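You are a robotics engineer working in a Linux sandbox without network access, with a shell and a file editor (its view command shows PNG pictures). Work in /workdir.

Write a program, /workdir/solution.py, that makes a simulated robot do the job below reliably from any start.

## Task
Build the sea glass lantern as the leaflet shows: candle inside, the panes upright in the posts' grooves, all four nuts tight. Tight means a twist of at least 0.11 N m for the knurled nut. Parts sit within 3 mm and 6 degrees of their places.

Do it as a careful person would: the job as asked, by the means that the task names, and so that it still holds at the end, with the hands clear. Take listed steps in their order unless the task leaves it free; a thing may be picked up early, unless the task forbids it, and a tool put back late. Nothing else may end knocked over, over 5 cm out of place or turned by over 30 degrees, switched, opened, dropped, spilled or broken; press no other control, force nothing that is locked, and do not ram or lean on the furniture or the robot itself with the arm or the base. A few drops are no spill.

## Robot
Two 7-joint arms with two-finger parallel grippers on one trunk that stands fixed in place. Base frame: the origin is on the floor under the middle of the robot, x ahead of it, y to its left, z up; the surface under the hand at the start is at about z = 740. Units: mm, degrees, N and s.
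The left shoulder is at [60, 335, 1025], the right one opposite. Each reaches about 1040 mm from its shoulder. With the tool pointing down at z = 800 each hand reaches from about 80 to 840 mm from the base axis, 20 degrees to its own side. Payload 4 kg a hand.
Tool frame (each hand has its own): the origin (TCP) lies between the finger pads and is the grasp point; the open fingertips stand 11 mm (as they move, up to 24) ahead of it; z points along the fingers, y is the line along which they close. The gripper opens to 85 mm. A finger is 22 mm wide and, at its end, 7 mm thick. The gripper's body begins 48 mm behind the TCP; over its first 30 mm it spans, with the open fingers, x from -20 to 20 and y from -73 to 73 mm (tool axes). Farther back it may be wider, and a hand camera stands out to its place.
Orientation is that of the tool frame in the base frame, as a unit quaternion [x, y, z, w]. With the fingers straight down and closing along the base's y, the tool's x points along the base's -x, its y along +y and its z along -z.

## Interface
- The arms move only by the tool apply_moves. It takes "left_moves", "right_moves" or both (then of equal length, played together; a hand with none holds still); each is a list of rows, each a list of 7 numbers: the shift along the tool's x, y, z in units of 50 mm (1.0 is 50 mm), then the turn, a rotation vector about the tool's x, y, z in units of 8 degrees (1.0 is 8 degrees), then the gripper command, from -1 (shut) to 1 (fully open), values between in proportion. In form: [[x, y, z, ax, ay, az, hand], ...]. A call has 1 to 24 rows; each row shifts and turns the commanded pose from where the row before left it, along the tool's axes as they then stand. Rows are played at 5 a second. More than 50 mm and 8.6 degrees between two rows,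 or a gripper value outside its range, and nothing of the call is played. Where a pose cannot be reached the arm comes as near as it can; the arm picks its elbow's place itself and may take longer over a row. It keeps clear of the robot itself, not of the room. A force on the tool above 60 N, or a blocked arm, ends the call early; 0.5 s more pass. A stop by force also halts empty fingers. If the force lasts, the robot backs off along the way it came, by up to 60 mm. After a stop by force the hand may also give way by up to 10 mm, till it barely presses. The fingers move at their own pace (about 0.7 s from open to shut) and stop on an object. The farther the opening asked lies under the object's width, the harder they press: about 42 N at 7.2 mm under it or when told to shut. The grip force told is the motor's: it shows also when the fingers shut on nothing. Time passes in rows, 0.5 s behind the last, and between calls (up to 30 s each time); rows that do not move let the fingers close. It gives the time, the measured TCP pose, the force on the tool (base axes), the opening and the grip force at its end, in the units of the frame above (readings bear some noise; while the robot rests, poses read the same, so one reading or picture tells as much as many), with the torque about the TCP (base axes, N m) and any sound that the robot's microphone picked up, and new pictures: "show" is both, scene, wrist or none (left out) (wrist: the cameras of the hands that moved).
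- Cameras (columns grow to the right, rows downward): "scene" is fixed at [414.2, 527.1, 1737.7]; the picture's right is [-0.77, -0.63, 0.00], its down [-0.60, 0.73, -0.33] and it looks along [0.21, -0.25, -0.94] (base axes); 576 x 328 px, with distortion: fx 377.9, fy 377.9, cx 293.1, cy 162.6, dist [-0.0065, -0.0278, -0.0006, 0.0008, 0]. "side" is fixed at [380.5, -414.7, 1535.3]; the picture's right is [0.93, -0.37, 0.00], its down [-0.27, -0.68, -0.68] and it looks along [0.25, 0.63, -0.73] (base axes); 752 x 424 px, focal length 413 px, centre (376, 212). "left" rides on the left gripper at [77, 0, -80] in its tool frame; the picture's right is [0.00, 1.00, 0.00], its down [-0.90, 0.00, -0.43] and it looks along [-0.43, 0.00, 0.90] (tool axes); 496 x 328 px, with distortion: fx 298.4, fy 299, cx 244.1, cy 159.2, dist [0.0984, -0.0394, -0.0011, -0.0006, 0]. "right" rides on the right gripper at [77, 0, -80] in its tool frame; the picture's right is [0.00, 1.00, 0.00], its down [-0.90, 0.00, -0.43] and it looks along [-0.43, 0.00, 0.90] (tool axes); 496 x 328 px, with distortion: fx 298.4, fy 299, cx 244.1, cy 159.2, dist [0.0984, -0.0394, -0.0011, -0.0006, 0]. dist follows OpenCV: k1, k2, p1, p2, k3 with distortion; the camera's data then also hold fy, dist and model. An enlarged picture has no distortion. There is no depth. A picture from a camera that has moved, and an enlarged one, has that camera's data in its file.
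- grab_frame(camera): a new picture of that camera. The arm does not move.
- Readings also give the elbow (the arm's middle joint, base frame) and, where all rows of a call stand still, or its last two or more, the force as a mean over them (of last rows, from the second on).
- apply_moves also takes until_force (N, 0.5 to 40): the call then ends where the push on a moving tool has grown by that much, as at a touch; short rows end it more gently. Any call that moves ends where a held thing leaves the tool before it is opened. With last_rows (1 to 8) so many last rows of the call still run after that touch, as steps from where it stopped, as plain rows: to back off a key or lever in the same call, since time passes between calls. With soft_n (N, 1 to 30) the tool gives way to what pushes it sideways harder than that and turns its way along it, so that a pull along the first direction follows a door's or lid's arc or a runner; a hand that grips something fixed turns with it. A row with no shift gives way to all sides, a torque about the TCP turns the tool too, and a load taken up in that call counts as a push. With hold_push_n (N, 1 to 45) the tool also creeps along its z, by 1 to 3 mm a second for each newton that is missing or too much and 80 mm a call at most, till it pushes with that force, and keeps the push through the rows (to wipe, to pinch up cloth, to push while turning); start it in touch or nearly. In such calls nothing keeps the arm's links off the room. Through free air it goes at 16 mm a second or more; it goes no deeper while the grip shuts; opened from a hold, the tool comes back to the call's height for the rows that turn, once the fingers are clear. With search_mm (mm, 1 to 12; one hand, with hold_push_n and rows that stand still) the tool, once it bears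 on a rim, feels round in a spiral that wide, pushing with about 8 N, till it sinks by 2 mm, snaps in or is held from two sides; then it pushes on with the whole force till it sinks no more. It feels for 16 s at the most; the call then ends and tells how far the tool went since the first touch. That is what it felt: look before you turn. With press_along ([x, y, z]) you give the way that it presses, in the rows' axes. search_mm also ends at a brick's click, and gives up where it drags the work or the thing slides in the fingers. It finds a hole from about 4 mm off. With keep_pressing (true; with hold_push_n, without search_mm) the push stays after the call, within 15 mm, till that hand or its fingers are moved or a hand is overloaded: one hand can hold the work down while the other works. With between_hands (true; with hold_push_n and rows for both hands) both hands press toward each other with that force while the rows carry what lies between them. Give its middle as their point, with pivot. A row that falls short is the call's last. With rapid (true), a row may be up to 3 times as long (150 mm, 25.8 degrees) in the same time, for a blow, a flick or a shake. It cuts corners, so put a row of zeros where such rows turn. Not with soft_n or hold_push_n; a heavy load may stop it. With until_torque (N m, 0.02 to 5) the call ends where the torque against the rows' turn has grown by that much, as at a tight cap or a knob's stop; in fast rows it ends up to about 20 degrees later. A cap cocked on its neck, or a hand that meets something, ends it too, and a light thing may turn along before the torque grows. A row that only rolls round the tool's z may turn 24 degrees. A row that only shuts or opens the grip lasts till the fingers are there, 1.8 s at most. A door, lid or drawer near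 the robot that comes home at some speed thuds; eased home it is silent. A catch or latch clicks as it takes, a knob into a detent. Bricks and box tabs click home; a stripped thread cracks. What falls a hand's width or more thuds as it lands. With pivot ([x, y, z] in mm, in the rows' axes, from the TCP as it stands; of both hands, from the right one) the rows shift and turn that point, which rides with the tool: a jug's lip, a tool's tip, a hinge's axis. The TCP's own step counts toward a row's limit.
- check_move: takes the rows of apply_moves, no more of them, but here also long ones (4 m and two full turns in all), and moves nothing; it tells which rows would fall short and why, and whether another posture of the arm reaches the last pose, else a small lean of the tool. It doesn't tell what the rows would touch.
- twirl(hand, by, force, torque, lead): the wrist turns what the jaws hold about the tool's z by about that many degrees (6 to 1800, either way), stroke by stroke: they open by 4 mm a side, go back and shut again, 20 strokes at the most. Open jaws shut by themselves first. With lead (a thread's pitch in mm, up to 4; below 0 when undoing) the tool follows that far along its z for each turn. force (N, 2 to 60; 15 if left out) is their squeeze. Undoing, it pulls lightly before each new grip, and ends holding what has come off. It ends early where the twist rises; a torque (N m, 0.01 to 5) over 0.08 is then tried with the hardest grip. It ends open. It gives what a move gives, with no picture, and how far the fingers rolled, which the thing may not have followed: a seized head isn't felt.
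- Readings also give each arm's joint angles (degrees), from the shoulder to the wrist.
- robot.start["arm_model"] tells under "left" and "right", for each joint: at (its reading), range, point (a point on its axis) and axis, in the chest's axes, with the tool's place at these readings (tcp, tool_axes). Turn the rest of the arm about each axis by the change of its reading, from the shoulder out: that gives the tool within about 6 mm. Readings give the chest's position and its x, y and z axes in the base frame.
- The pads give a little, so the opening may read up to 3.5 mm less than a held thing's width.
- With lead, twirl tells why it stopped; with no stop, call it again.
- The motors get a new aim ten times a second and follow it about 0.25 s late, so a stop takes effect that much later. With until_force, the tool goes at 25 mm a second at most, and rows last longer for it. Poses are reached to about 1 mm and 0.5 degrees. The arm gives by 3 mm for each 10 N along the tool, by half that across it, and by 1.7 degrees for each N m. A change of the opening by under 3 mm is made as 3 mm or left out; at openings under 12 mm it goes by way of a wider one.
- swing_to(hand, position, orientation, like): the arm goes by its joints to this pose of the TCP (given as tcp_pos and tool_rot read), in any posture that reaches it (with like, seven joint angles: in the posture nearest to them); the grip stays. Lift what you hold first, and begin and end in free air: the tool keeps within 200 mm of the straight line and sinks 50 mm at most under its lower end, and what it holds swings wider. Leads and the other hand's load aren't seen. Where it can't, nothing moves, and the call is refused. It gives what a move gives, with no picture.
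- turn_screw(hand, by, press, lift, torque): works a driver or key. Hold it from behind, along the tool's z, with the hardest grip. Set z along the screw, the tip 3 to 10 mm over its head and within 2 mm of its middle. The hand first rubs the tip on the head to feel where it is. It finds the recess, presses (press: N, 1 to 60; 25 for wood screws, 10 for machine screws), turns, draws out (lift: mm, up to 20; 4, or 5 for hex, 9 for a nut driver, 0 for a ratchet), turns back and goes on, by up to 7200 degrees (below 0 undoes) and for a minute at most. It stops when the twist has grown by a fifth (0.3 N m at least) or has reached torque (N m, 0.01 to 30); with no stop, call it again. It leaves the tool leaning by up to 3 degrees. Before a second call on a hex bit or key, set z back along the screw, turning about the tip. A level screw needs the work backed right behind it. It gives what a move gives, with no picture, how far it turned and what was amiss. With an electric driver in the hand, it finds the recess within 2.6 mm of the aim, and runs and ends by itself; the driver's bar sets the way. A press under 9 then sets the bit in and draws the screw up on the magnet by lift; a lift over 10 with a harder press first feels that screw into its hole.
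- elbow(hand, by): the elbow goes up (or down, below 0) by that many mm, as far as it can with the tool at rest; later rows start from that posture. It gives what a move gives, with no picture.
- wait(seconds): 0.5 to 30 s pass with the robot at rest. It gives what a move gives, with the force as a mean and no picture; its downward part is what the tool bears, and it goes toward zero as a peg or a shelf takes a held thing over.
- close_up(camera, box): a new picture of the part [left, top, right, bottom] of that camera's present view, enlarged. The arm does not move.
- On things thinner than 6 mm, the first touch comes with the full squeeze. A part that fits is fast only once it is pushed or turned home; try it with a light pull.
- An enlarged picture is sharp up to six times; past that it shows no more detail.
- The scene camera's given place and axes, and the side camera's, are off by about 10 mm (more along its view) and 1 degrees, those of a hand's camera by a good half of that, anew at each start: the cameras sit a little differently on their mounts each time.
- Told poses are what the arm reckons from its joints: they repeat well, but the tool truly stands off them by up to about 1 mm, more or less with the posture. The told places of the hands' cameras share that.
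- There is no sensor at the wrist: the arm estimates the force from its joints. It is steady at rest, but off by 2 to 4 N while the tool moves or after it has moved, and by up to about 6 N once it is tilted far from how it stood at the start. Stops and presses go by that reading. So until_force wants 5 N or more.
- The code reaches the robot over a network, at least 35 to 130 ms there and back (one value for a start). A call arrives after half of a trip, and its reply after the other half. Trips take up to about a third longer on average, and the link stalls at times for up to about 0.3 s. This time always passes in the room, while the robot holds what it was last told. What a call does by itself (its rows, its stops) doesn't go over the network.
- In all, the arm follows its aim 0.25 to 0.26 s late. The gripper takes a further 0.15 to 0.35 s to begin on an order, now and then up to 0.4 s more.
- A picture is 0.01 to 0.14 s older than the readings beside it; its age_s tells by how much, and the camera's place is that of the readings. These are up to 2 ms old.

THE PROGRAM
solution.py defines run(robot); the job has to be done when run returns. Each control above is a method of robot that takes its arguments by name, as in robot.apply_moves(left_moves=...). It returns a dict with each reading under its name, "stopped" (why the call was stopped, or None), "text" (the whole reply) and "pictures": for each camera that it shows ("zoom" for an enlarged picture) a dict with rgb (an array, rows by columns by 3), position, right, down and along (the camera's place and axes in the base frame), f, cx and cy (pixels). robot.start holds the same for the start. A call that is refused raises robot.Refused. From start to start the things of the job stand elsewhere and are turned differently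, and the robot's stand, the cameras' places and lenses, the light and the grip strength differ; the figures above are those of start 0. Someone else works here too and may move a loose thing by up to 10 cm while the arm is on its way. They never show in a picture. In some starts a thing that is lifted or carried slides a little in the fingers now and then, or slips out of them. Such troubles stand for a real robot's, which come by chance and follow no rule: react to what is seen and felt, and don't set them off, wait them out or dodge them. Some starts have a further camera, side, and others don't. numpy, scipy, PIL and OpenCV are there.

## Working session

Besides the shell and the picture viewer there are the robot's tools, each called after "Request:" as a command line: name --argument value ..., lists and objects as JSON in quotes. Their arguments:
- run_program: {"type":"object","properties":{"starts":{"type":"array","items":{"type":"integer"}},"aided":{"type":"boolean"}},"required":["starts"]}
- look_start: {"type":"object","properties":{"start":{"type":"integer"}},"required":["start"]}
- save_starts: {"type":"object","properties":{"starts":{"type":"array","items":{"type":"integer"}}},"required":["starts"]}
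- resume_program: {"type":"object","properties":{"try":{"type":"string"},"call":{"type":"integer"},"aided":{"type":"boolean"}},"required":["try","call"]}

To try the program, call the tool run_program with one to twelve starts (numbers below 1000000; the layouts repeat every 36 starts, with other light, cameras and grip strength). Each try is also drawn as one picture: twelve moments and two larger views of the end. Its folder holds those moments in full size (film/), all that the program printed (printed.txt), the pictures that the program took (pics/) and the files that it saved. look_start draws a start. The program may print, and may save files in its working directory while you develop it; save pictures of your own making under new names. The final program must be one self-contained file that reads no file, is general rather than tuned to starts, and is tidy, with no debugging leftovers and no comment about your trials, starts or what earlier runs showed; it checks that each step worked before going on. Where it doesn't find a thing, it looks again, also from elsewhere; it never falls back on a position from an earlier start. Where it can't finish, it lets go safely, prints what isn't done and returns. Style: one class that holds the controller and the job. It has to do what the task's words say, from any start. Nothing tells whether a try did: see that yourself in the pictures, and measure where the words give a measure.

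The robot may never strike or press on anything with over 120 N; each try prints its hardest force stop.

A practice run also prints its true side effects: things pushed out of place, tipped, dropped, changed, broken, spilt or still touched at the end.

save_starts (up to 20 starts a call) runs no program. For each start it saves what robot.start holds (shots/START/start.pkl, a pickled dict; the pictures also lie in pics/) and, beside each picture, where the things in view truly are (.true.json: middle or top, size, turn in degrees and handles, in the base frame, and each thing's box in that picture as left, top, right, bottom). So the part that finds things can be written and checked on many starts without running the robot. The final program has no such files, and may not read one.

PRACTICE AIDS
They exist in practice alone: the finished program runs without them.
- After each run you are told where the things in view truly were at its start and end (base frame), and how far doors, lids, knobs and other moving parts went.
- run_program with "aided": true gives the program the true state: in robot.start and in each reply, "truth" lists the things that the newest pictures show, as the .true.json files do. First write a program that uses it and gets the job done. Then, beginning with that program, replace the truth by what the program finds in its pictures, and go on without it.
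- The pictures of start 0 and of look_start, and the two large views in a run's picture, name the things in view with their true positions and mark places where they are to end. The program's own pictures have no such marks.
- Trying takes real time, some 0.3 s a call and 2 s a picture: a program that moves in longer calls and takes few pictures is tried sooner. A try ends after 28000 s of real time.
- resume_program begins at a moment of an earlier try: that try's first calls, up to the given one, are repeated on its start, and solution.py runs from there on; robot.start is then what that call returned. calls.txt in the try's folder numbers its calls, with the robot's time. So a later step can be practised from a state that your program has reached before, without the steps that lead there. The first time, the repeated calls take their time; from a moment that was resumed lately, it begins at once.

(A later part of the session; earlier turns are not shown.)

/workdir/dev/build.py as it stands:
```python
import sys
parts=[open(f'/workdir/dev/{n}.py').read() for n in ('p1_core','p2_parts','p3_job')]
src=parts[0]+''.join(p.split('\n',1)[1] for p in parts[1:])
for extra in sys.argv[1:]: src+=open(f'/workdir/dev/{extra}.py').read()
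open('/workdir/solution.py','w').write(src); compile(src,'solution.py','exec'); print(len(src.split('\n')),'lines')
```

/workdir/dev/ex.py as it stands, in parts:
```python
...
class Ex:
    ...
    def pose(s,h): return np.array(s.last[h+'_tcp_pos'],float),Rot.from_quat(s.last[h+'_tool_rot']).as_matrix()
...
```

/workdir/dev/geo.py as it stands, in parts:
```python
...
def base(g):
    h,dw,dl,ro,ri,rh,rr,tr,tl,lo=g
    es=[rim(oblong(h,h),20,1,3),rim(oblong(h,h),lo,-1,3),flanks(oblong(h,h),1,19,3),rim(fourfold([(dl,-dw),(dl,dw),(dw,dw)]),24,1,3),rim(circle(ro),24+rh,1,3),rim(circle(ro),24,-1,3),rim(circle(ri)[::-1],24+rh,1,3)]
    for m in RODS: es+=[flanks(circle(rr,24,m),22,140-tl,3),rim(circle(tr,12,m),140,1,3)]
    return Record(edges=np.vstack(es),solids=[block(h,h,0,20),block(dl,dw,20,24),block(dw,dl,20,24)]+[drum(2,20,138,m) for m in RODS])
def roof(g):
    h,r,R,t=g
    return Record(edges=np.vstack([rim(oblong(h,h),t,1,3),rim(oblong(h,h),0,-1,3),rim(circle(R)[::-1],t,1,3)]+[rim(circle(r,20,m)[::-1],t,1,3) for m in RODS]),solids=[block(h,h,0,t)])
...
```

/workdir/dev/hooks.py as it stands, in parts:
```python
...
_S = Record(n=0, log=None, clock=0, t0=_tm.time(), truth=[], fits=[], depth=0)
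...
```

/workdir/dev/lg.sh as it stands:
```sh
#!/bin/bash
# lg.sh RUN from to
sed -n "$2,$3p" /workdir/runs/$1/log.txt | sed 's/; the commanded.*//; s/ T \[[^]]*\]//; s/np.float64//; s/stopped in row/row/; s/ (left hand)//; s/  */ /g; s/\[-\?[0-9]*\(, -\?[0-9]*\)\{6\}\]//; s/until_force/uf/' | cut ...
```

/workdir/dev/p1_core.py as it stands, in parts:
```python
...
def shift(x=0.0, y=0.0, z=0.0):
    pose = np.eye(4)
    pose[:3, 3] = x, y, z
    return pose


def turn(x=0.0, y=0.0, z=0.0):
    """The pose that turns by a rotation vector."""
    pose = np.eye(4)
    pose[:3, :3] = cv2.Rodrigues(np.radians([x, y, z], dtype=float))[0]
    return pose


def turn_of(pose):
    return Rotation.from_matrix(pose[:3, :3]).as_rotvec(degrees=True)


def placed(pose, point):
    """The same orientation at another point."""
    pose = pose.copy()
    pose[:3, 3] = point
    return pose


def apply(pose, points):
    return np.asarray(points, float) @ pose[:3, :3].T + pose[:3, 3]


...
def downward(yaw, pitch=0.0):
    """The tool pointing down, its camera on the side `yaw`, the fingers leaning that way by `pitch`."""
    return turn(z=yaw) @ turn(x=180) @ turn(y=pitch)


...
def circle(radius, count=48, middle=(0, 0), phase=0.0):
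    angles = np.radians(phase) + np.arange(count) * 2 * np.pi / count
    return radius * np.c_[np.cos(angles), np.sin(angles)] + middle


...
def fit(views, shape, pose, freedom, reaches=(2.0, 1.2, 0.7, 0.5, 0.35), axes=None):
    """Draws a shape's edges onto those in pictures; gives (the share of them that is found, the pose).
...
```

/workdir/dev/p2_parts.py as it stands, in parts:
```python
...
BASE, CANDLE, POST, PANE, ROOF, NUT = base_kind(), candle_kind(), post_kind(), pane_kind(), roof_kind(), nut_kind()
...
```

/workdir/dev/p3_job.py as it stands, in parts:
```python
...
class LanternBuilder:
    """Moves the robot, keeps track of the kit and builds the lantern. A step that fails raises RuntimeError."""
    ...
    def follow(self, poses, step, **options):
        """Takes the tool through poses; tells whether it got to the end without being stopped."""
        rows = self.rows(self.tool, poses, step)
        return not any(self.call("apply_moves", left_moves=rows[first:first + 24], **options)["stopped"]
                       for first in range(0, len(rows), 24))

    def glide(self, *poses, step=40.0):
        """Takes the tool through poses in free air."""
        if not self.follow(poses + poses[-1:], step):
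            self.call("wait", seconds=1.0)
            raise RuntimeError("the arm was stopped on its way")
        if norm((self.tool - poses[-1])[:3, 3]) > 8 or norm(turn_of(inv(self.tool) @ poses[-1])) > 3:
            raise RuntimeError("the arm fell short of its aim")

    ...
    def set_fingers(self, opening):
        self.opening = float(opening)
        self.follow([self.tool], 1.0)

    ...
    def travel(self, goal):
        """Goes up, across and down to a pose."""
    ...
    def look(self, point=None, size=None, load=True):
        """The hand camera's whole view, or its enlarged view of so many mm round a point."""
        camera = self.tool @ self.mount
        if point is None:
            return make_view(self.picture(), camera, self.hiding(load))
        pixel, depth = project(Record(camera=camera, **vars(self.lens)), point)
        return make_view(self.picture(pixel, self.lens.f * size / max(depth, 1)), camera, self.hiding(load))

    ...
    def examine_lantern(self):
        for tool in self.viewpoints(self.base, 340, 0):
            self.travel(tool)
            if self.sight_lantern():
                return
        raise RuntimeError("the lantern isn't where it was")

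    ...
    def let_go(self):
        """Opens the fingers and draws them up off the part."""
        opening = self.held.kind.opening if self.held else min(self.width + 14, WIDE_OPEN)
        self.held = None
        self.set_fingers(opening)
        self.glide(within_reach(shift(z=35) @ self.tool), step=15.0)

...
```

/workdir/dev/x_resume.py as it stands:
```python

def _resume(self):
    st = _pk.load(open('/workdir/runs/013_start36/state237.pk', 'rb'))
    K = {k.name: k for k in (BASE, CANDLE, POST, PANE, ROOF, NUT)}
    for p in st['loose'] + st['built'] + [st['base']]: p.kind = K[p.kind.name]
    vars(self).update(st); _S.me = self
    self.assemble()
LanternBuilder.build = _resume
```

```bash
cd /workdir && grep -E 'sight roof|gauge roof|slid roof' runs/017_start107/log.txt | cut -c1-150; grep -h 'slid' runs/017_start*/log.txt | sed 's/foot.*//; s/[][]/ /g' | awk '{m=0; for(i=5;i<=10;i++){v=$i<0?-$i:$i; if(v>m)m=v}; if(m>1.8) print}' ; sed -n '250,254p' runs/017_start107/calls.txt | cut -c1-200; ls runs/017_start107 | head -20 | tr '\n' ' '
```

```text
 382.5   = sight roof v [91] 0.80 [765.69 -61.92 763.93] y89.8 t0.0 TRUE [766.0, -61.0] 764.0 -90.0 0
 387.0   = sight roof v [92] 0.77 [765.98 -61.52 763.72] y89.9 t0.0 TRUE [766.0, -61.0] 764.0 -90.0 0
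 440.8   = sight roof v [101] 0.82 [771.03 -57.62 763.75] y86.3 t0.0 TRUE [772.0, -57.0] 764.0 -94.0 0
 445.1   = sight roof v [102] 0.78 [771.25 -57.9  763.61] y86.3 t0.0 TRUE [772.0, -57.0] 764.0 -94.0 0
 454.9   = gauge roof v [104] 0.61 [722.09 296.2  956.36] y89.5 t0.4 TRUE [722.0, 297.0] 956.0 -90.0 0
 454.9   = slid roof [-0.16  0.04 -0.18] [ 0.22  0.09 -0.09] foot [-0.07 -0.13 -0.11]
 117.9   = slid post  -0.88 -0.05  3.32   -0.36  0.52  0.1   
 210.6   = slid post  -0.45  0.02  2.93   0.12 0.5  0.    
 279.8   = slid pane   0.41  0.02 -1.89   -0.05 -0.06  0.07  
 364.7   = slid pane  -0.25  0.    3.12   -0.06  0.15  0.1   
  72.3   = slid candle  -2.07  0.04  1.02   -0.02  3.09 -0.    
 119.4   = slid candle  -1.66 -0.    3.51   -0.   -0.16  0.    
 366.7   = slid pane   0.53  0.01 -1.83   -0.04 -0.   -0.15  
  74.0   = slid candle  -2.28  0.11  2.19   0.06 3.24 0.    
 301.4   = slid pane  -0.58  0.03  2.07   -0.06  0.46  0.02  
  95.8   = slid post  -2.31  0.02  9.63   -0.14 -0.66 -0.08  
 124.8   = slid post  -0.52  0.    2.5    -0.03  0.05  0.01  
 216.6   = slid pane   0.36 -0.14  2.46   -0.41  1.11 -0.05  
 342.3   = slid pane   0.63  0.11 -2.37   -0.5  -0.16 -0.23  
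1258.2    = slid nut  -1.   -0.06 -2.08   0.01 0.28 0.04  
 268.0   = slid pane   0.2  -0.06 -2.54   -0.19 -0.1  -0.12  
250 393.2 s apply_moves
251 395.0 s apply_moves
252 395.1 s close_up
253 396.7 s apply_moves
254 397.9 s apply_moves
calls.txt film film.png fits.pk log.txt pics printed.txt solution.py state102.pk state123.pk state145.pk state166.pk state188.pk state209.pk state243.pk state270.pk state29.pk state291.pk state48.pk state81.pk 
```

View /workdir/runs/017_start107/film.png

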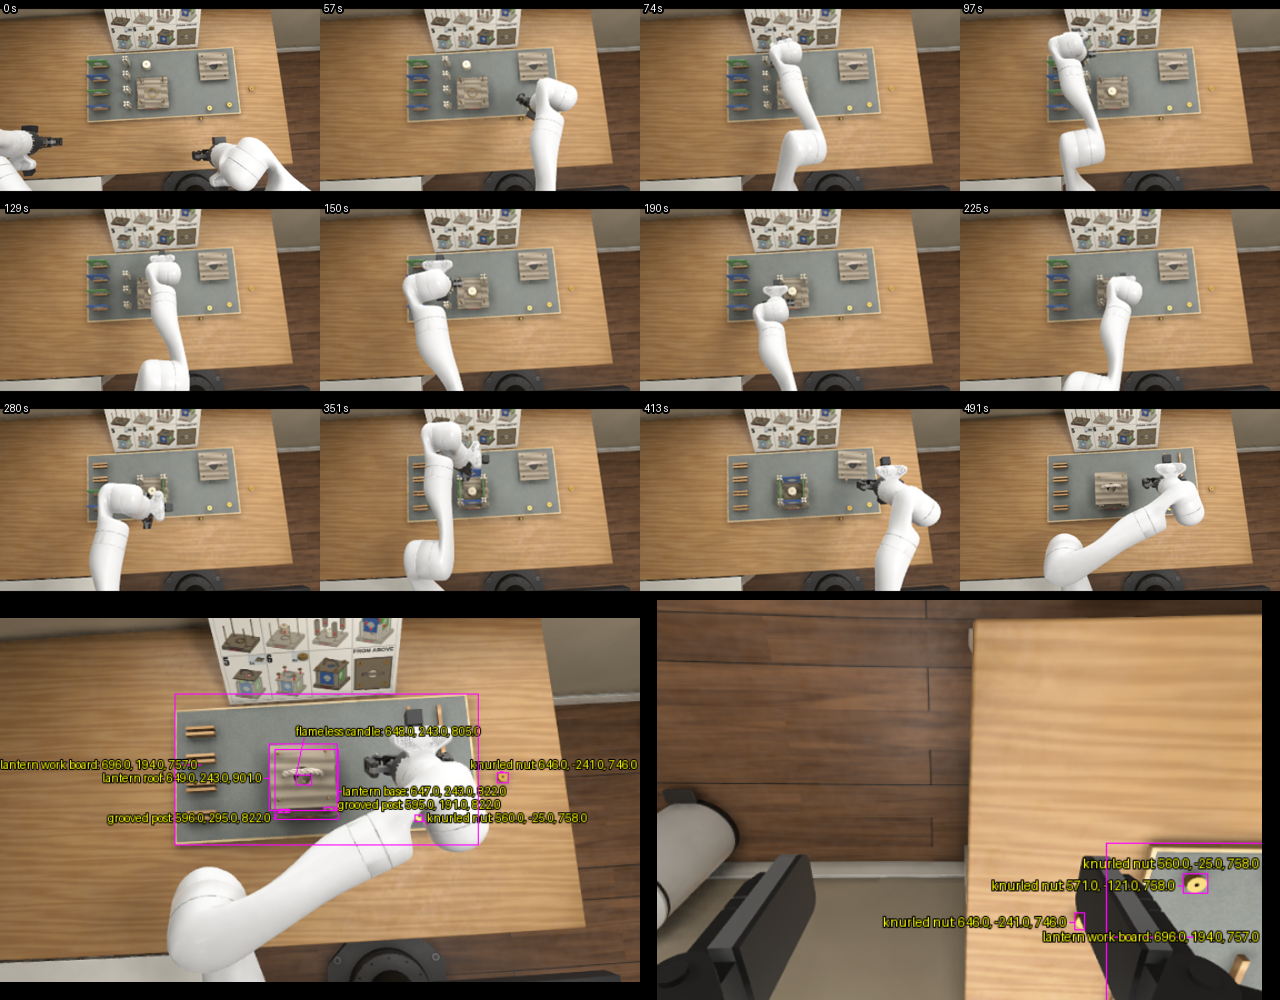

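```bash
cd /workdir && n=$(grep -n 'insert roof' runs/017_start94/log.txt | cut -d: -f1); dev/lg.sh 017_start94 $n $((n+18)) 150; grep -n 'sight_nut' runs/017_start94/log.txt | cut -c1-150; sed -n '60,320p' runs/017_start94/log.txt | grep -E "plan|until_force': (6|12)|gauge" | sed 's/np.float64//; s/; the commanded.*//; s/ T \[[^]]*\]//; s/  */ /g; s/\[-\?[0-9]*\(, -\?[0-9]*\)\{6\}\]//; s/until_force/uf/' | cut -c1-130
```

```text
 405.6 > insert roof rt568
 410.3 .252 apply 20 [577.7 133.8 977.2] F [2.2, -4.0, -1.8] w 12.0 34.7  
 410.3 = gauge roof v [91] 0.66 [579.92 136.13 914.44] y-169.3 t0.4 TRUE [580.0, 136.0] 914.0 11.0 0
 410.3 = slid roof [ 0.11 -0.17 -0.1 ] [0.01 0.11 0.02] foot [ 0.2 -0.18 -0.08]
 410.3 = sight_lantern ? v [92] 0.57 [593.53 250.07 752.25] y-169.4 t0.0 TRUE [593.0, 249.0] 752.0 -169.0 0
 410.3 = sight_lantern ? v [93, 94] 0.59 [593.36 249.81 752.24] y-169.7 t0.0 TRUE [593.0, 249.0] 752.0 -169.0 0
 410.3 = moved [ 0.16 1.83 -0.02] -0.39 True
 413.6 .257 apply 7 [591.5 247. 967.1] F [0.6, -0.7, -0.4] w 12.0 35.5  
 414.6 .258 apply 2 [591.4 247.2 959. ] F [1.4, -1.9, -0.3] w 12.0 34.7  
 417.4 .259 apply 11 {'uf': 6} [591.5 246.6 943.2] F [0.3, -2.1, -0.2] w 12.0 34.9  
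 418.1 .260 apply 1 {'uf': 12} [591.3 246.7 940. ] F [0.2, -1.5, -1.2] w 12.0 34.7  
 420.1 .261 apply 6 {'uf': 8} [592. 247. 936.8] F [1.1, -1.4, 0.8] w 12.0 34.8  row 6: TOUCH
 421.5 .262 apply 1 [591.1 247.6 936.7] F [0.8, -1.0, 0.8] w 34.3 0.1  
 422.9 .263 apply 4 [590.7 247.1 972.2] F [0.5, 0.7, 0.0] w 34.3 0.0  
 422.9 > mount_part nut rt595
 422.9 > examine nut rt595
 427.5 .264 apply 20 [ 545.4 -143.5 972.5] F [1.3, -1.8, -0.5] w 34.3 0.2  
 427.5 = sight nut v [95] 0.83 [ 591.9 -154.98 752. ] y0.4 t180.0 TRUE [591.0, -155.0] 740.0 15.0 180
 427.5 = plan None
523: 639.5 = sight_nut nut v [129, 130] 0.88 [550.65 188.24 885.28] y17.8 t0.1 TRUE [550.0, 188.0] 885.0 93.0 0
 83.7 = plan ('1.3', 'pick', '[747.33 410.24 851.79] y0.1 t165.0', 'place', '[547.4 187.94 872.45] y10.3 t165.0', 'lean', (0.0))
 95.8 = gauge post v [27] 0.72 [556.71 153.28 904.71] y10.3 t0.8 TRUE [557.0, 153.0] 904.0 -80.0 1
 101.5 .63 apply 11 {'uf': 6} [547.4 187.1 991.1] F [0.3, 0.3, 0.7] w 22.1 34.5  
 106.2 .64 apply 21 {'uf': 12} [547.7 186.9 888.3] F [1.0, -0.7, -0.1] w 22.1 34.3  
 113.4 = plan ('1.3', 'pick', '[677.26 410.09 851.79] y-0.2 t165.0', 'place', '[649.63 206.02 872.36] y10.2 t165.0', 'lean', (0.0)
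 124.8 = gauge post v [34] 0.76 [599.97 160.72 911.79] y99.9 t0.2 TRUE [599.0, 161.0] 911.0 -80.0 0
 130.7 .84 apply 11 {'uf': 6} [649.5 205.5 984.7] F [1.9, -0.4, 0.6] w 22.1 35.0  
 135.4 .85 apply 21 {'uf': 12} [650.4 206.3 880.5] F [0.6, 0.4, -0.4] w 22.1 35.2  
 142.4 = plan ('1.3', 'pick', '[607.41 410.28 851.79] y-0.1 t165.0', 'place', '[631.15 308.16 872.62] y10.3 t165.0', 'lean', (0.0)
 152.5 = gauge post v [41] 0.77 [569.03 332.82 915.6 ] y100.4 t0.6 TRUE [569.0, 332.0] 915.0 -80.0 1
 158.2 .105 apply 11 {'uf': 6} [630.2 308.6 980.1] F [1.5, 0.0, 1.1] w 22.1 34.8  
 162.9 .106 apply 21 {'uf': 12} [629.9 308.5 877.5] F [1.7, -1.7, 0.4] w 22.1 34.6  
 169.8 = plan ('1.3', 'pick', '[537.45 410.18 851.79] y-0.3 t165.0', 'place', '[528.97 289.07 872.64] y10.7 t165.0', 'lean', (0.0)
 180.1 = gauge post v [48] 0.75 [526.57 325.03 915.69] y99.8 t0.4 TRUE [527.0, 325.0] 915.0 -81.0 0
 185.8 .126 apply 12 {'uf': 6} [529.5 289.7 979.3] F [1.3, -0.2, -0.1] w 22.1 34.7  
 190.6 .127 apply 21 {'uf': 12} [529.4 288.7 877.2] F [0.6, -1.1, 2.1] w 22.1 35.1  
 198.7 = plan ('3.3', 'pick', '[747.5 542.7 846.16] y90.2 t170.0', 'place', '[541.74 241.58 870.9 ] y-79.3 t170.0', 'lean', (-2.0)
 216.6 = gauge pane v [55] 0.92 [466.47 252.76 913.67] y-79.0 t1.2 TRUE [467.0, 253.0] 908.0 101.0 1
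 223.5 .148 apply 11 {'uf': 6} [540.6 241.3 958.2] F [1.3, -2.7, -0.3] w 4.8 32.8  
 227.2 .149 apply 16 {'uf': 12} [540.2 241.8 880.1] F [0.8, -1.5, -0.8] w 4.8 32.5  
 235.6 = plan ('0.4', 'pick', '[680.9 542.66 846.22] y89.9 t169.9', 'place', '[579.41 299.66 870.59] y11.1 t170.0', 'lean', (0.0))
 248.9 = gauge pane v [62] 0.90 [536.74 361.27 914.78] y11.0 t0.3 TRUE [536.0, 362.0] 914.0 -169.0 0
 255.7 .169 apply 11 {'uf': 6} [582.5 300.3 952.4] F [1.4, 0.7, -0.8] w 4.8 32.8  
 259.5 .170 apply 16 {'uf': 12} [582. 300.8 875.4] F [0.4, -0.4, -0.6] w 4.8 32.6  
 267.2 = plan ('0.7', 'pick', '[610.85 542.9 846.11] y90.2 t170.0', 'place', '[643.32 259.97 870.65] y-79.5 t170.0', 'lean', (0.0)
 323.6 = plan ('0.7', 'pick', '[605.53 541.52 846.14] y90.2 t170.0', 'place', '[643.19 261.16 870.22] y-78.7 t170.0', 'lean', (0.0
 342.3 = gauge pane v [77] 0.93 [670.52 294.84 917.73] y-78.6 t0.3 TRUE [670.0, 294.0] 916.0 101.0 0
 348.8 .216 apply 11 {'uf': 6} [644.1 260.2 952.4] F [0.9, -0.5, -1.0] w 4.8 33.1  
 352.5 .217 apply 16 {'uf': 12} [644.8 261.1 873.9] F [1.1, -0.3, -1.1] w 4.8 32.5  
 361.3 = plan ('0.4', 'pick', '[540.55 542.88 846.25] y89.9 t169.9', 'place', '[600.42 197.11 870.3 ] y10.6 t170.0', 'lean', (0.0)
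 377.0 = gauge pane v [84] 0.89 [584.89 120.82 917.48] y10.4 t1.8 TRUE [584.0, 122.0] 917.0 -170.0 1
 383.8 .238 apply 11 {'uf': 6} [601.8 196.3 953.4] F [0.2, -1.3, -1.1] w 4.8 32.3  
 387.6 .239 apply 16 {'uf': 12} [601.6 196.2 876.1] F [0.9, -0.2, -0.7] w 4.8 32.4  
 394.8 = plan ('1.8', 'pick', '[715.09 -6.68 827.28] y-92.1 t163.0', 'place', '[590.11 245.56 935.17] y8.5 t163.0', 'lean', (0.0))
 410.3 = gauge roof v [91] 0.66 [579.92 136.13 914.44] y-169.3 t0.4 TRUE [580.0, 136.0] 914.0 11.0 0
```

```bash
cd /workdir && cat dev/mkres.py; cat dev/x_probe.py | head -40; cat dev/ed.py; python3 dev/fv.py 017_start94 3 500 85r 92r 93r 94r 129r 130r
```

```text
import sys
open('/workdir/dev/x_resume.py','w').write('''
def _resume(self):
    st = _pk.load(open('/workdir/runs/%s/state%s.pk', 'rb'))
    K = {k.name: k for k in (BASE, CANDLE, POST, PANE, ROOF, NUT)}
    for p in st['loose'] + st['built'] + [st['base']]: p.kind = K[p.kind.name]
    vars(self).update(st); _S.me = self
    self.assemble()
LanternBuilder.build = _resume
'''%(sys.argv[1],sys.argv[2]))

def _probe(self):
    self.get_ready(); self.calibrate(); self.survey(); self.read_label()
    def err(g): return np.r_[(self.tool - g)[:3, 3], turn_of(self.tool @ inv(g))]
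    self.set_fingers(22)
    for k, g in enumerate([placed(downward(-50, 15), (654, 241, 930)), placed(downward(30, 5), (590, 300, 930)), placed(downward(0, 25), (720, 200, 930)), placed(downward(-50, 15), (654, 241, 930)), placed(downward(30, 5), (590, 300, 930)), placed(downward(0, 25), (720, 200, 930))]):
        self.travel(shift(z=10) @ g); _log('S arrive', err(shift(z=10) @ g))
        self.call('wait', seconds=1); _log('S wait  ', err(shift(z=10) @ g))
        for i in range(4):
            if k < 3: self.glide(g, step=15.0)
            else: self.glide(placed(self.tool, g[:3, 3]), step=2.0)
            _log('S corr  ', err(g))
        self.press(shift(z=-10) @ self.tool, 1.5, 6); _log('S press ', err(shift(z=-10) @ g))
    tip = apply(self.base.pose, np.c_[RODS, np.full(4, 140)]); tip = tip[np.argmin(tip[:, 0] + tip[:, 1])]
    out = heading(tip - self.base.pose[:3, 3])
    for x, y in ((-42, 0), (-50, 0), (-56, 0), (-62, 0), (-30, 30), (-36, 36), (-42, 42), (-30, 55), (0, 72), (30, 42), (50, 30), (50, 0)):
        R = downward(0 if x < 0 else -90); g = placed(R, tip - apply(R, (x, y, -60)))
        self.travel(g); self.settle(g)
        left = self.press(shift(z=-28) @ g, 3, 6)
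        _log('P', x, y, apply(inv(self.tool), tip)); self.glide(g)
LanternBuilder.build = _probe
import re
def sub(f,old,new):
    p=f'/workdir/dev/{f}.py'; s=open(p).read(); assert s.count(old)==1,(s.count(old),old); open(p,'w').write(s.replace(old,new))
def put(f,text,after=None):
    """replace (or add after another) a def by name"""
    p=f'/workdir/dev/{f}.py'; s=open(p).read(); text=text.strip('\n')+'\n'
    ind,name=re.match(r'( *)def (\w+)',text).groups()
    def span(n):
        m=re.search(r'^%sdef %s\(.*\n(?:(?:%s +.*|)\n)*'%(ind,n,ind),s,re.M)
        return m and (m.start(),m.start()+len(m.group().rstrip('\n'))+1)
    if span(name): a,b=span(name); s=s[:a]+text+s[b:]
    else: a,b=span(after); s=s[:b]+('\n' if ind else '\n\n')+text+s[b:]
    open(p,'w').write(s)
def drop(f,name,ind='    '):
    p=f'/workdir/dev/{f}.py'; s=open(p).read()
    m=re.search(r'^%sdef %s\(.*\n(?:(?:%s +.*|)\n)*'%(ind,name,ind),s,re.M); open(p,'w').write(s[:m.start()]+s[m.end():])
A,B,C='p1_core','p2_parts','p3_job'
```

View /workdir/tmp/a.png

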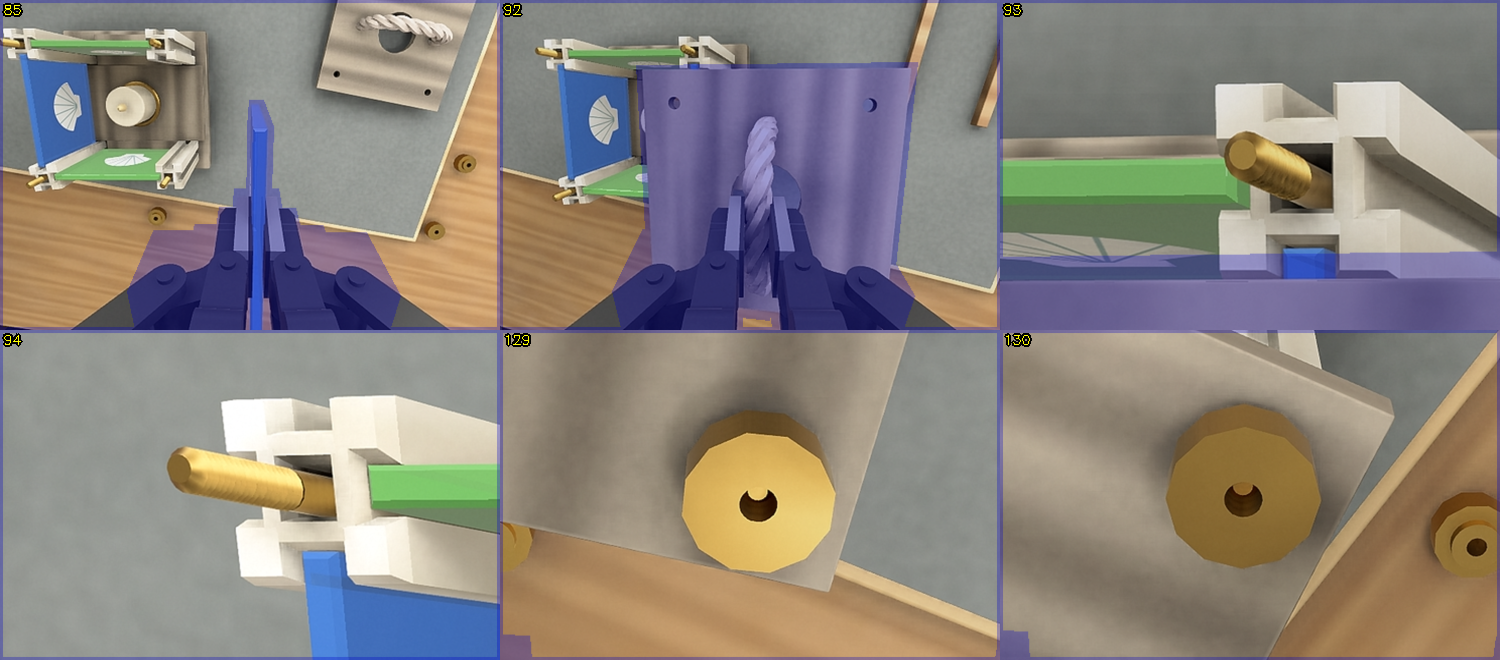

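```bash
cd /workdir && ls runs/017_start94/state* | tr '\n' ' '; python3 dev/mkres.py 017_start94 263 && cat > dev/x_p.py <<'E'

def _truth(*names):
    for t in _S.truth:
        if any(n in t['name'] for n in names): print(t['name'], t['centre'], t['foot_top_z'], t.get('yaw'), t.get('tilt'), t.get('size'))
def _p(self):
    self.examine_lantern(); self.look(); _truth('roof', 'post', 'pane')
    print([t for t in _S.truth if 'roof' in t['name']])
    self.set_fingers(85)
    for yaw in (-50, 10, 70):
        T = downward(yaw, 62); c = self.base.pose[:3, 3] + (0, 0, 120)
        g = placed(T, c - apply(turn(z=yaw), (170, 0, 45)))
        self.travel(g); self.look(); self.look(c, 110)
        self.glide(shift(z=120) @ g)
LanternBuilder.assemble = _p
E
python3 dev/build.py hooks x_resume x_p
```

```text
runs/017_start94/state109.pk runs/017_start94/state130.pk runs/017_start94/state152.pk runs/017_start94/state173.pk runs/017_start94/state197.pk runs/017_start94/state220.pk runs/017_start94/state242.pk runs/017_start94/state263.pk runs/017_start94/state27.pk runs/017_start94/state351.pk runs/017_start94/state387.pk runs/017_start94/state46.pk runs/017_start94/state474.pk runs/017_start94/state561.pk runs/017_start94/state648.pk runs/017_start94/state67.pk runs/017_start94/state88.pk 1266 lines
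```

Request:
resume_program --try "017_start94" --call 263 --aided true

```text
start 94: the program ran to its end; ended at 438 s after 12 calls; force stops 0; side effects: none; picture: runs/018_start94/film.png
truly, at the start (base frame, mm): lantern base middle [592.0, 249.0, 822.0], turned -170.0 degrees; flameless candle middle [645.0, 118.0, 781.0], turned 102.0 degrees; grooved post middle [541.0, 409.0, 802.0], turned -90.0 degrees; grooved post middle [611.0, 409.0, 802.0], turned -90.0 degrees; grooved post middle [681.0, 409.0, 802.0], turned -90.0 degrees; grooved post middle [751.0, 409.0, 802.0], turned -90.0 degrees; blue glass pane middle [681.0, 544.0, 799.0], turned -90.0 degrees; green glass pane middle [611.0, 544.0, 799.0], turned -90.0 degrees; green glass pane middle [751.0, 544.0, 799.0], turned -90.0 degrees; blue glass pane middle [541.0, 544.0, 799.0], turned -90.0 degrees; lantern roof middle [716.0, -11.0, 793.0], turned -90.0 degrees; knurled nut middle [447.0, 220.0, 746.0], turned -10.0 degrees; knurled nut middle [591.0, -155.0, 746.0], turned 15.0 degrees; knurled nut middle [496.0, -147.0, 746.0], turned 6.0 degrees; knurled nut middle [400.0, 78.0, 746.0], turned 38.0 degrees
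truly, at the end (base frame, mm): lantern base middle [593.0, 249.0, 822.0], turned -169.0 degrees; flameless candle middle [594.0, 248.0, 805.0], turned 53.0 degrees; grooved post middle [531.0, 290.0, 822.0], turned -73.0 degrees; grooved post middle [635.0, 309.0, 822.0], turned -79.0 degrees; grooved post middle [654.0, 207.0, 822.0], turned -80.0 degrees; grooved post middle [551.0, 187.0, 822.0], turned -78.0 degrees; blue glass pane middle [584.0, 301.0, 823.0], turned -170.0 degrees; green glass pane middle [644.0, 259.0, 823.0], turned 100.0 degrees; green glass pane middle [541.0, 238.0, 823.0], turned 100.0 degrees; blue glass pane middle [603.0, 198.0, 823.0], turned -169.0 degrees; lantern roof middle [593.0, 249.0, 903.0], turned 10.0 degrees; knurled nut middle [447.0, 220.0, 746.0], turned -10.0 degrees; knurled nut middle [591.0, -155.0, 746.0], turned 15.0 degrees; knurled nut middle [496.0, -147.0, 746.0], turned 6.0 degrees; knurled nut middle [400.0, 78.0, 746.0], turned 38.0 degrees; lantern work board middle [646.0, 244.0, 757.0], turned -90.0 degrees
grooved post [531.0, 290.0, 822.0] [772.0, 872.0] -73.0 0 [22.0, 22.0, 100.0]
grooved post [635.0, 309.0, 822.0] [772.0, 872.0] -79.0 0 [22.0, 22.0, 100.0]
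grooved post [654.0, 207.0, 822.0] [772.0, 872.0] -80.0 0 [22.0, 22.0, 100.0]
grooved post [551.0, 187.0, 822.0] [772.0, 872.0] -78.0 0 [22.0, 22.0, 100.0]
blue glass pane [584.0, 301.0, 823.0] [776.0, 871.0] -170.0 0 [89.0, 5.0, 95.0]
green glass pane [644.0, 259.0, 823.0] [776.0, 871.0] 100.0 0 [89.0, 5.0, 95.0]
green glass pane [541.0, 238.0, 823.0] [776.0, 871.0] 100.0 0 [89.0, 5.0, 95.0]
blue glass pane [603.0, 198.0, 823.0] [776.0, 871.0] -169.0 0 [89.0, 5.0, 95.0]
lantern roof [593.0, 249.0, 903.0] [872.0, 934.0] 10.0 2 [140.0, 140.0, 57.0]
[{'name': 'lantern roof', 'centre': [593.0, 249.0, 903.0], 'size': [140.0, 140.0, 57.0], 'yaw': 10.0, 'tilt': 2, 'foot_top_z': [872.0, 934.0]}]
Not done: the arm fell short of its aim.
clock 438.1 real 302 pics 6
```

```bash
cd /workdir && tail -4 runs/018_start94/log.txt | cut -c1-330; python3 dev/fv.py 018_start94 3 500 1r 2r 3r 4r 5r 6r
```

```text
 430.2 .7 apply 13  [484.  377.9 825.3] F [0.7, -0.6, -0.4] T [-0.01, -0.14, 0.13] w 85.2 0.1 [-88, 82, -68, 122, 25, 16, 78] 
 431.9 .10 apply 5  [484.3 378.  948.4] F [2.2, -2.2, -0.2] T [0.1, 0.0, -0.09] w 85.2 0.0 [-92, 69, -82, 121, 16, 25, 69] 
 436.5 .11 elbow 0  [483.7 377.9 948.3] F [2.1, -1.8, 0.9] T [0.26, 0.01, -0.11] w 85.2 0.1 [-51, 33, -6, 122, -71, 64, 152] 
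 438.1 .12 apply 15  [463.8 323.3 972.5] F [2.3, -0.9, 0.7] T [-0.03, 0.31, -0.12] w 85.2 0.0 [-46, 16, -12, 145, -102, 49, 158] left hand out of reach, approached as far as the arm can: row 5 (row 5: joint 4 at its end (1 is at the shoulder); short by 16.0 mm and 6.0 degrees)
```

View /workdir/tmp/a.png

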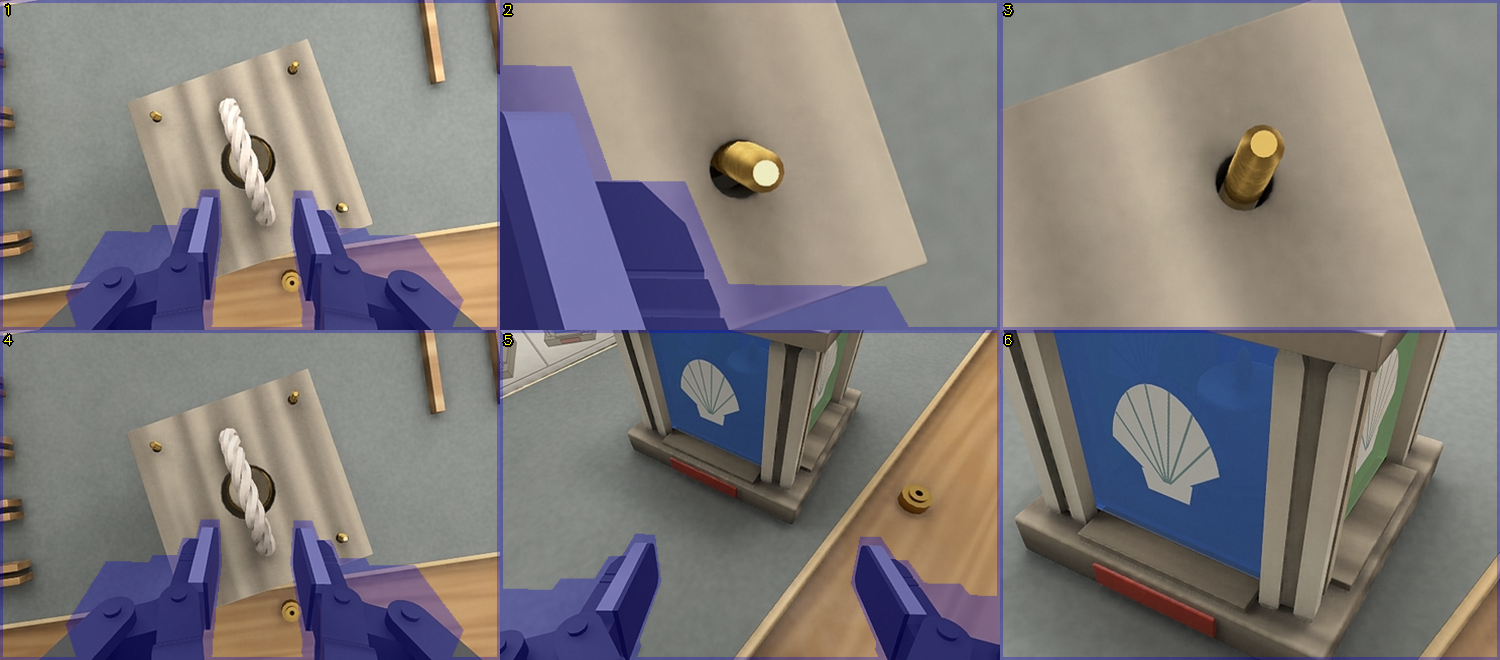

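```bash
cd /workdir && ls runs/017_start94/pics | head -5; cat > dev/x_p.py <<'E'

def _truth(*names):
    for t in _S.truth:
        if any(n in t['name'] for n in names): print(t['name'], t['centre'], t['foot_top_z'], t.get('yaw'), t.get('tilt'))
def _p(self):
    T0 = self.tool.copy(); roof = self.built[-1]
    def meas():
        roof.pose = self.base.pose @ roof.seat; vs = []
        for dx in (-70, 70):
            self.travel(placed(downward(0, 10), self.base.pose[:3, 3] + (-10, dx, 270))); vs.append(self.look(roof.pose[:3, 3], 200))
        for v in ([vs[0]], [vs[1]], vs):
            s, P = fit(v, ROOF, roof.pose, (2, 2, 3, 3, 3, 2)); print('%.2f' % s, (inv(roof.pose) @ P)[:3, 3], turn_of(P @ inv(roof.pose)))
        _truth('roof', 'base')
    meas()
    self.travel(T0); g = placed(T0, (591.1, 247.4, 936.7)); self.glide(g, step=8.0); self.set_fingers(0)
    g = shift(z=-2) @ self.tool
    self.follow([shift(*o) @ g for o in circle(1.2, 8)] + [g], 5.0)
    self.let_go(); meas()
LanternBuilder.assemble = _p
E
python3 dev/build.py hooks x_resume x_p
```

```text
000_left.json
000_left.png
000_right.json
000_right.png
000_scene.json
1271 lines
```

Request:
resume_program --try "017_start94" --call 263 --aided true

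```text
start 94: the program ran to its end; ended at 439 s after 14 calls; force stops 0; side effects: none; picture: runs/019_start94/film.png
truly, at the start (base frame, mm): lantern base middle [592.0, 249.0, 822.0], turned -170.0 degrees; flameless candle middle [645.0, 118.0, 781.0], turned 102.0 degrees; grooved post middle [541.0, 409.0, 802.0], turned -90.0 degrees; grooved post middle [611.0, 409.0, 802.0], turned -90.0 degrees; grooved post middle [681.0, 409.0, 802.0], turned -90.0 degrees; grooved post middle [751.0, 409.0, 802.0], turned -90.0 degrees; blue glass pane middle [681.0, 544.0, 799.0], turned -90.0 degrees; green glass pane middle [611.0, 544.0, 799.0], turned -90.0 degrees; green glass pane middle [751.0, 544.0, 799.0], turned -90.0 degrees; blue glass pane middle [541.0, 544.0, 799.0], turned -90.0 degrees; lantern roof middle [716.0, -11.0, 793.0], turned -90.0 degrees; knurled nut middle [447.0, 220.0, 746.0], turned -10.0 degrees; knurled nut middle [591.0, -155.0, 746.0], turned 15.0 degrees; knurled nut middle [496.0, -147.0, 746.0], turned 6.0 degrees; knurled nut middle [400.0, 78.0, 746.0], turned 38.0 degrees
truly, at the end (base frame, mm): lantern base middle [593.0, 249.0, 822.0], turned -169.0 degrees; flameless candle middle [594.0, 248.0, 805.0], turned 53.0 degrees; grooved post middle [551.0, 187.0, 822.0], turned -78.0 degrees; green glass pane middle [541.0, 239.0, 823.0], turned 100.0 degrees; lantern roof middle [593.0, 249.0, 901.0], turned 11.0 degrees; knurled nut middle [447.0, 220.0, 746.0], turned -10.0 degrees; knurled nut middle [591.0, -155.0, 746.0], turned 15.0 degrees; knurled nut middle [496.0, -147.0, 746.0], turned 6.0 degrees; knurled nut middle [400.0, 78.0, 746.0], turned 38.0 degrees; lantern work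 board middle [646.0, 244.0, 757.0], turned -90.0 degrees; lantern leaflet middle [925.0, 218.0, 873.0], turned -89.0 degrees
0.65 [1.11 0.46 2.07] [-0.31  1.84  0.27]
0.39 [ 0.72  0.07 -0.24] [-0.16 -0.87  0.26]
0.63 [1.07 0.45 2.03] [-0.34  1.85  0.28]
lantern base [593.0, 249.0, 822.0] [752.0, 892.0] -169.0 0
lantern roof [593.0, 249.0, 903.0] [872.0, 934.0] 10.0 2
0.64 [-0.14  0.33 -0.35] [ 0.01 -0.14  0.34]
0.62 [-0.05  0.1  -0.18] [-0.33 -0.37  0.47]
0.63 [-0.1   0.31 -0.31] [-0.1  -0.14  0.36]
lantern base [593.0, 249.0, 822.0] [752.0, 892.0] -169.0 0
lantern roof [593.0, 249.0, 901.0] [872.0, 929.0] 11.0 0
clock 439.2 real 12 pics 4
```

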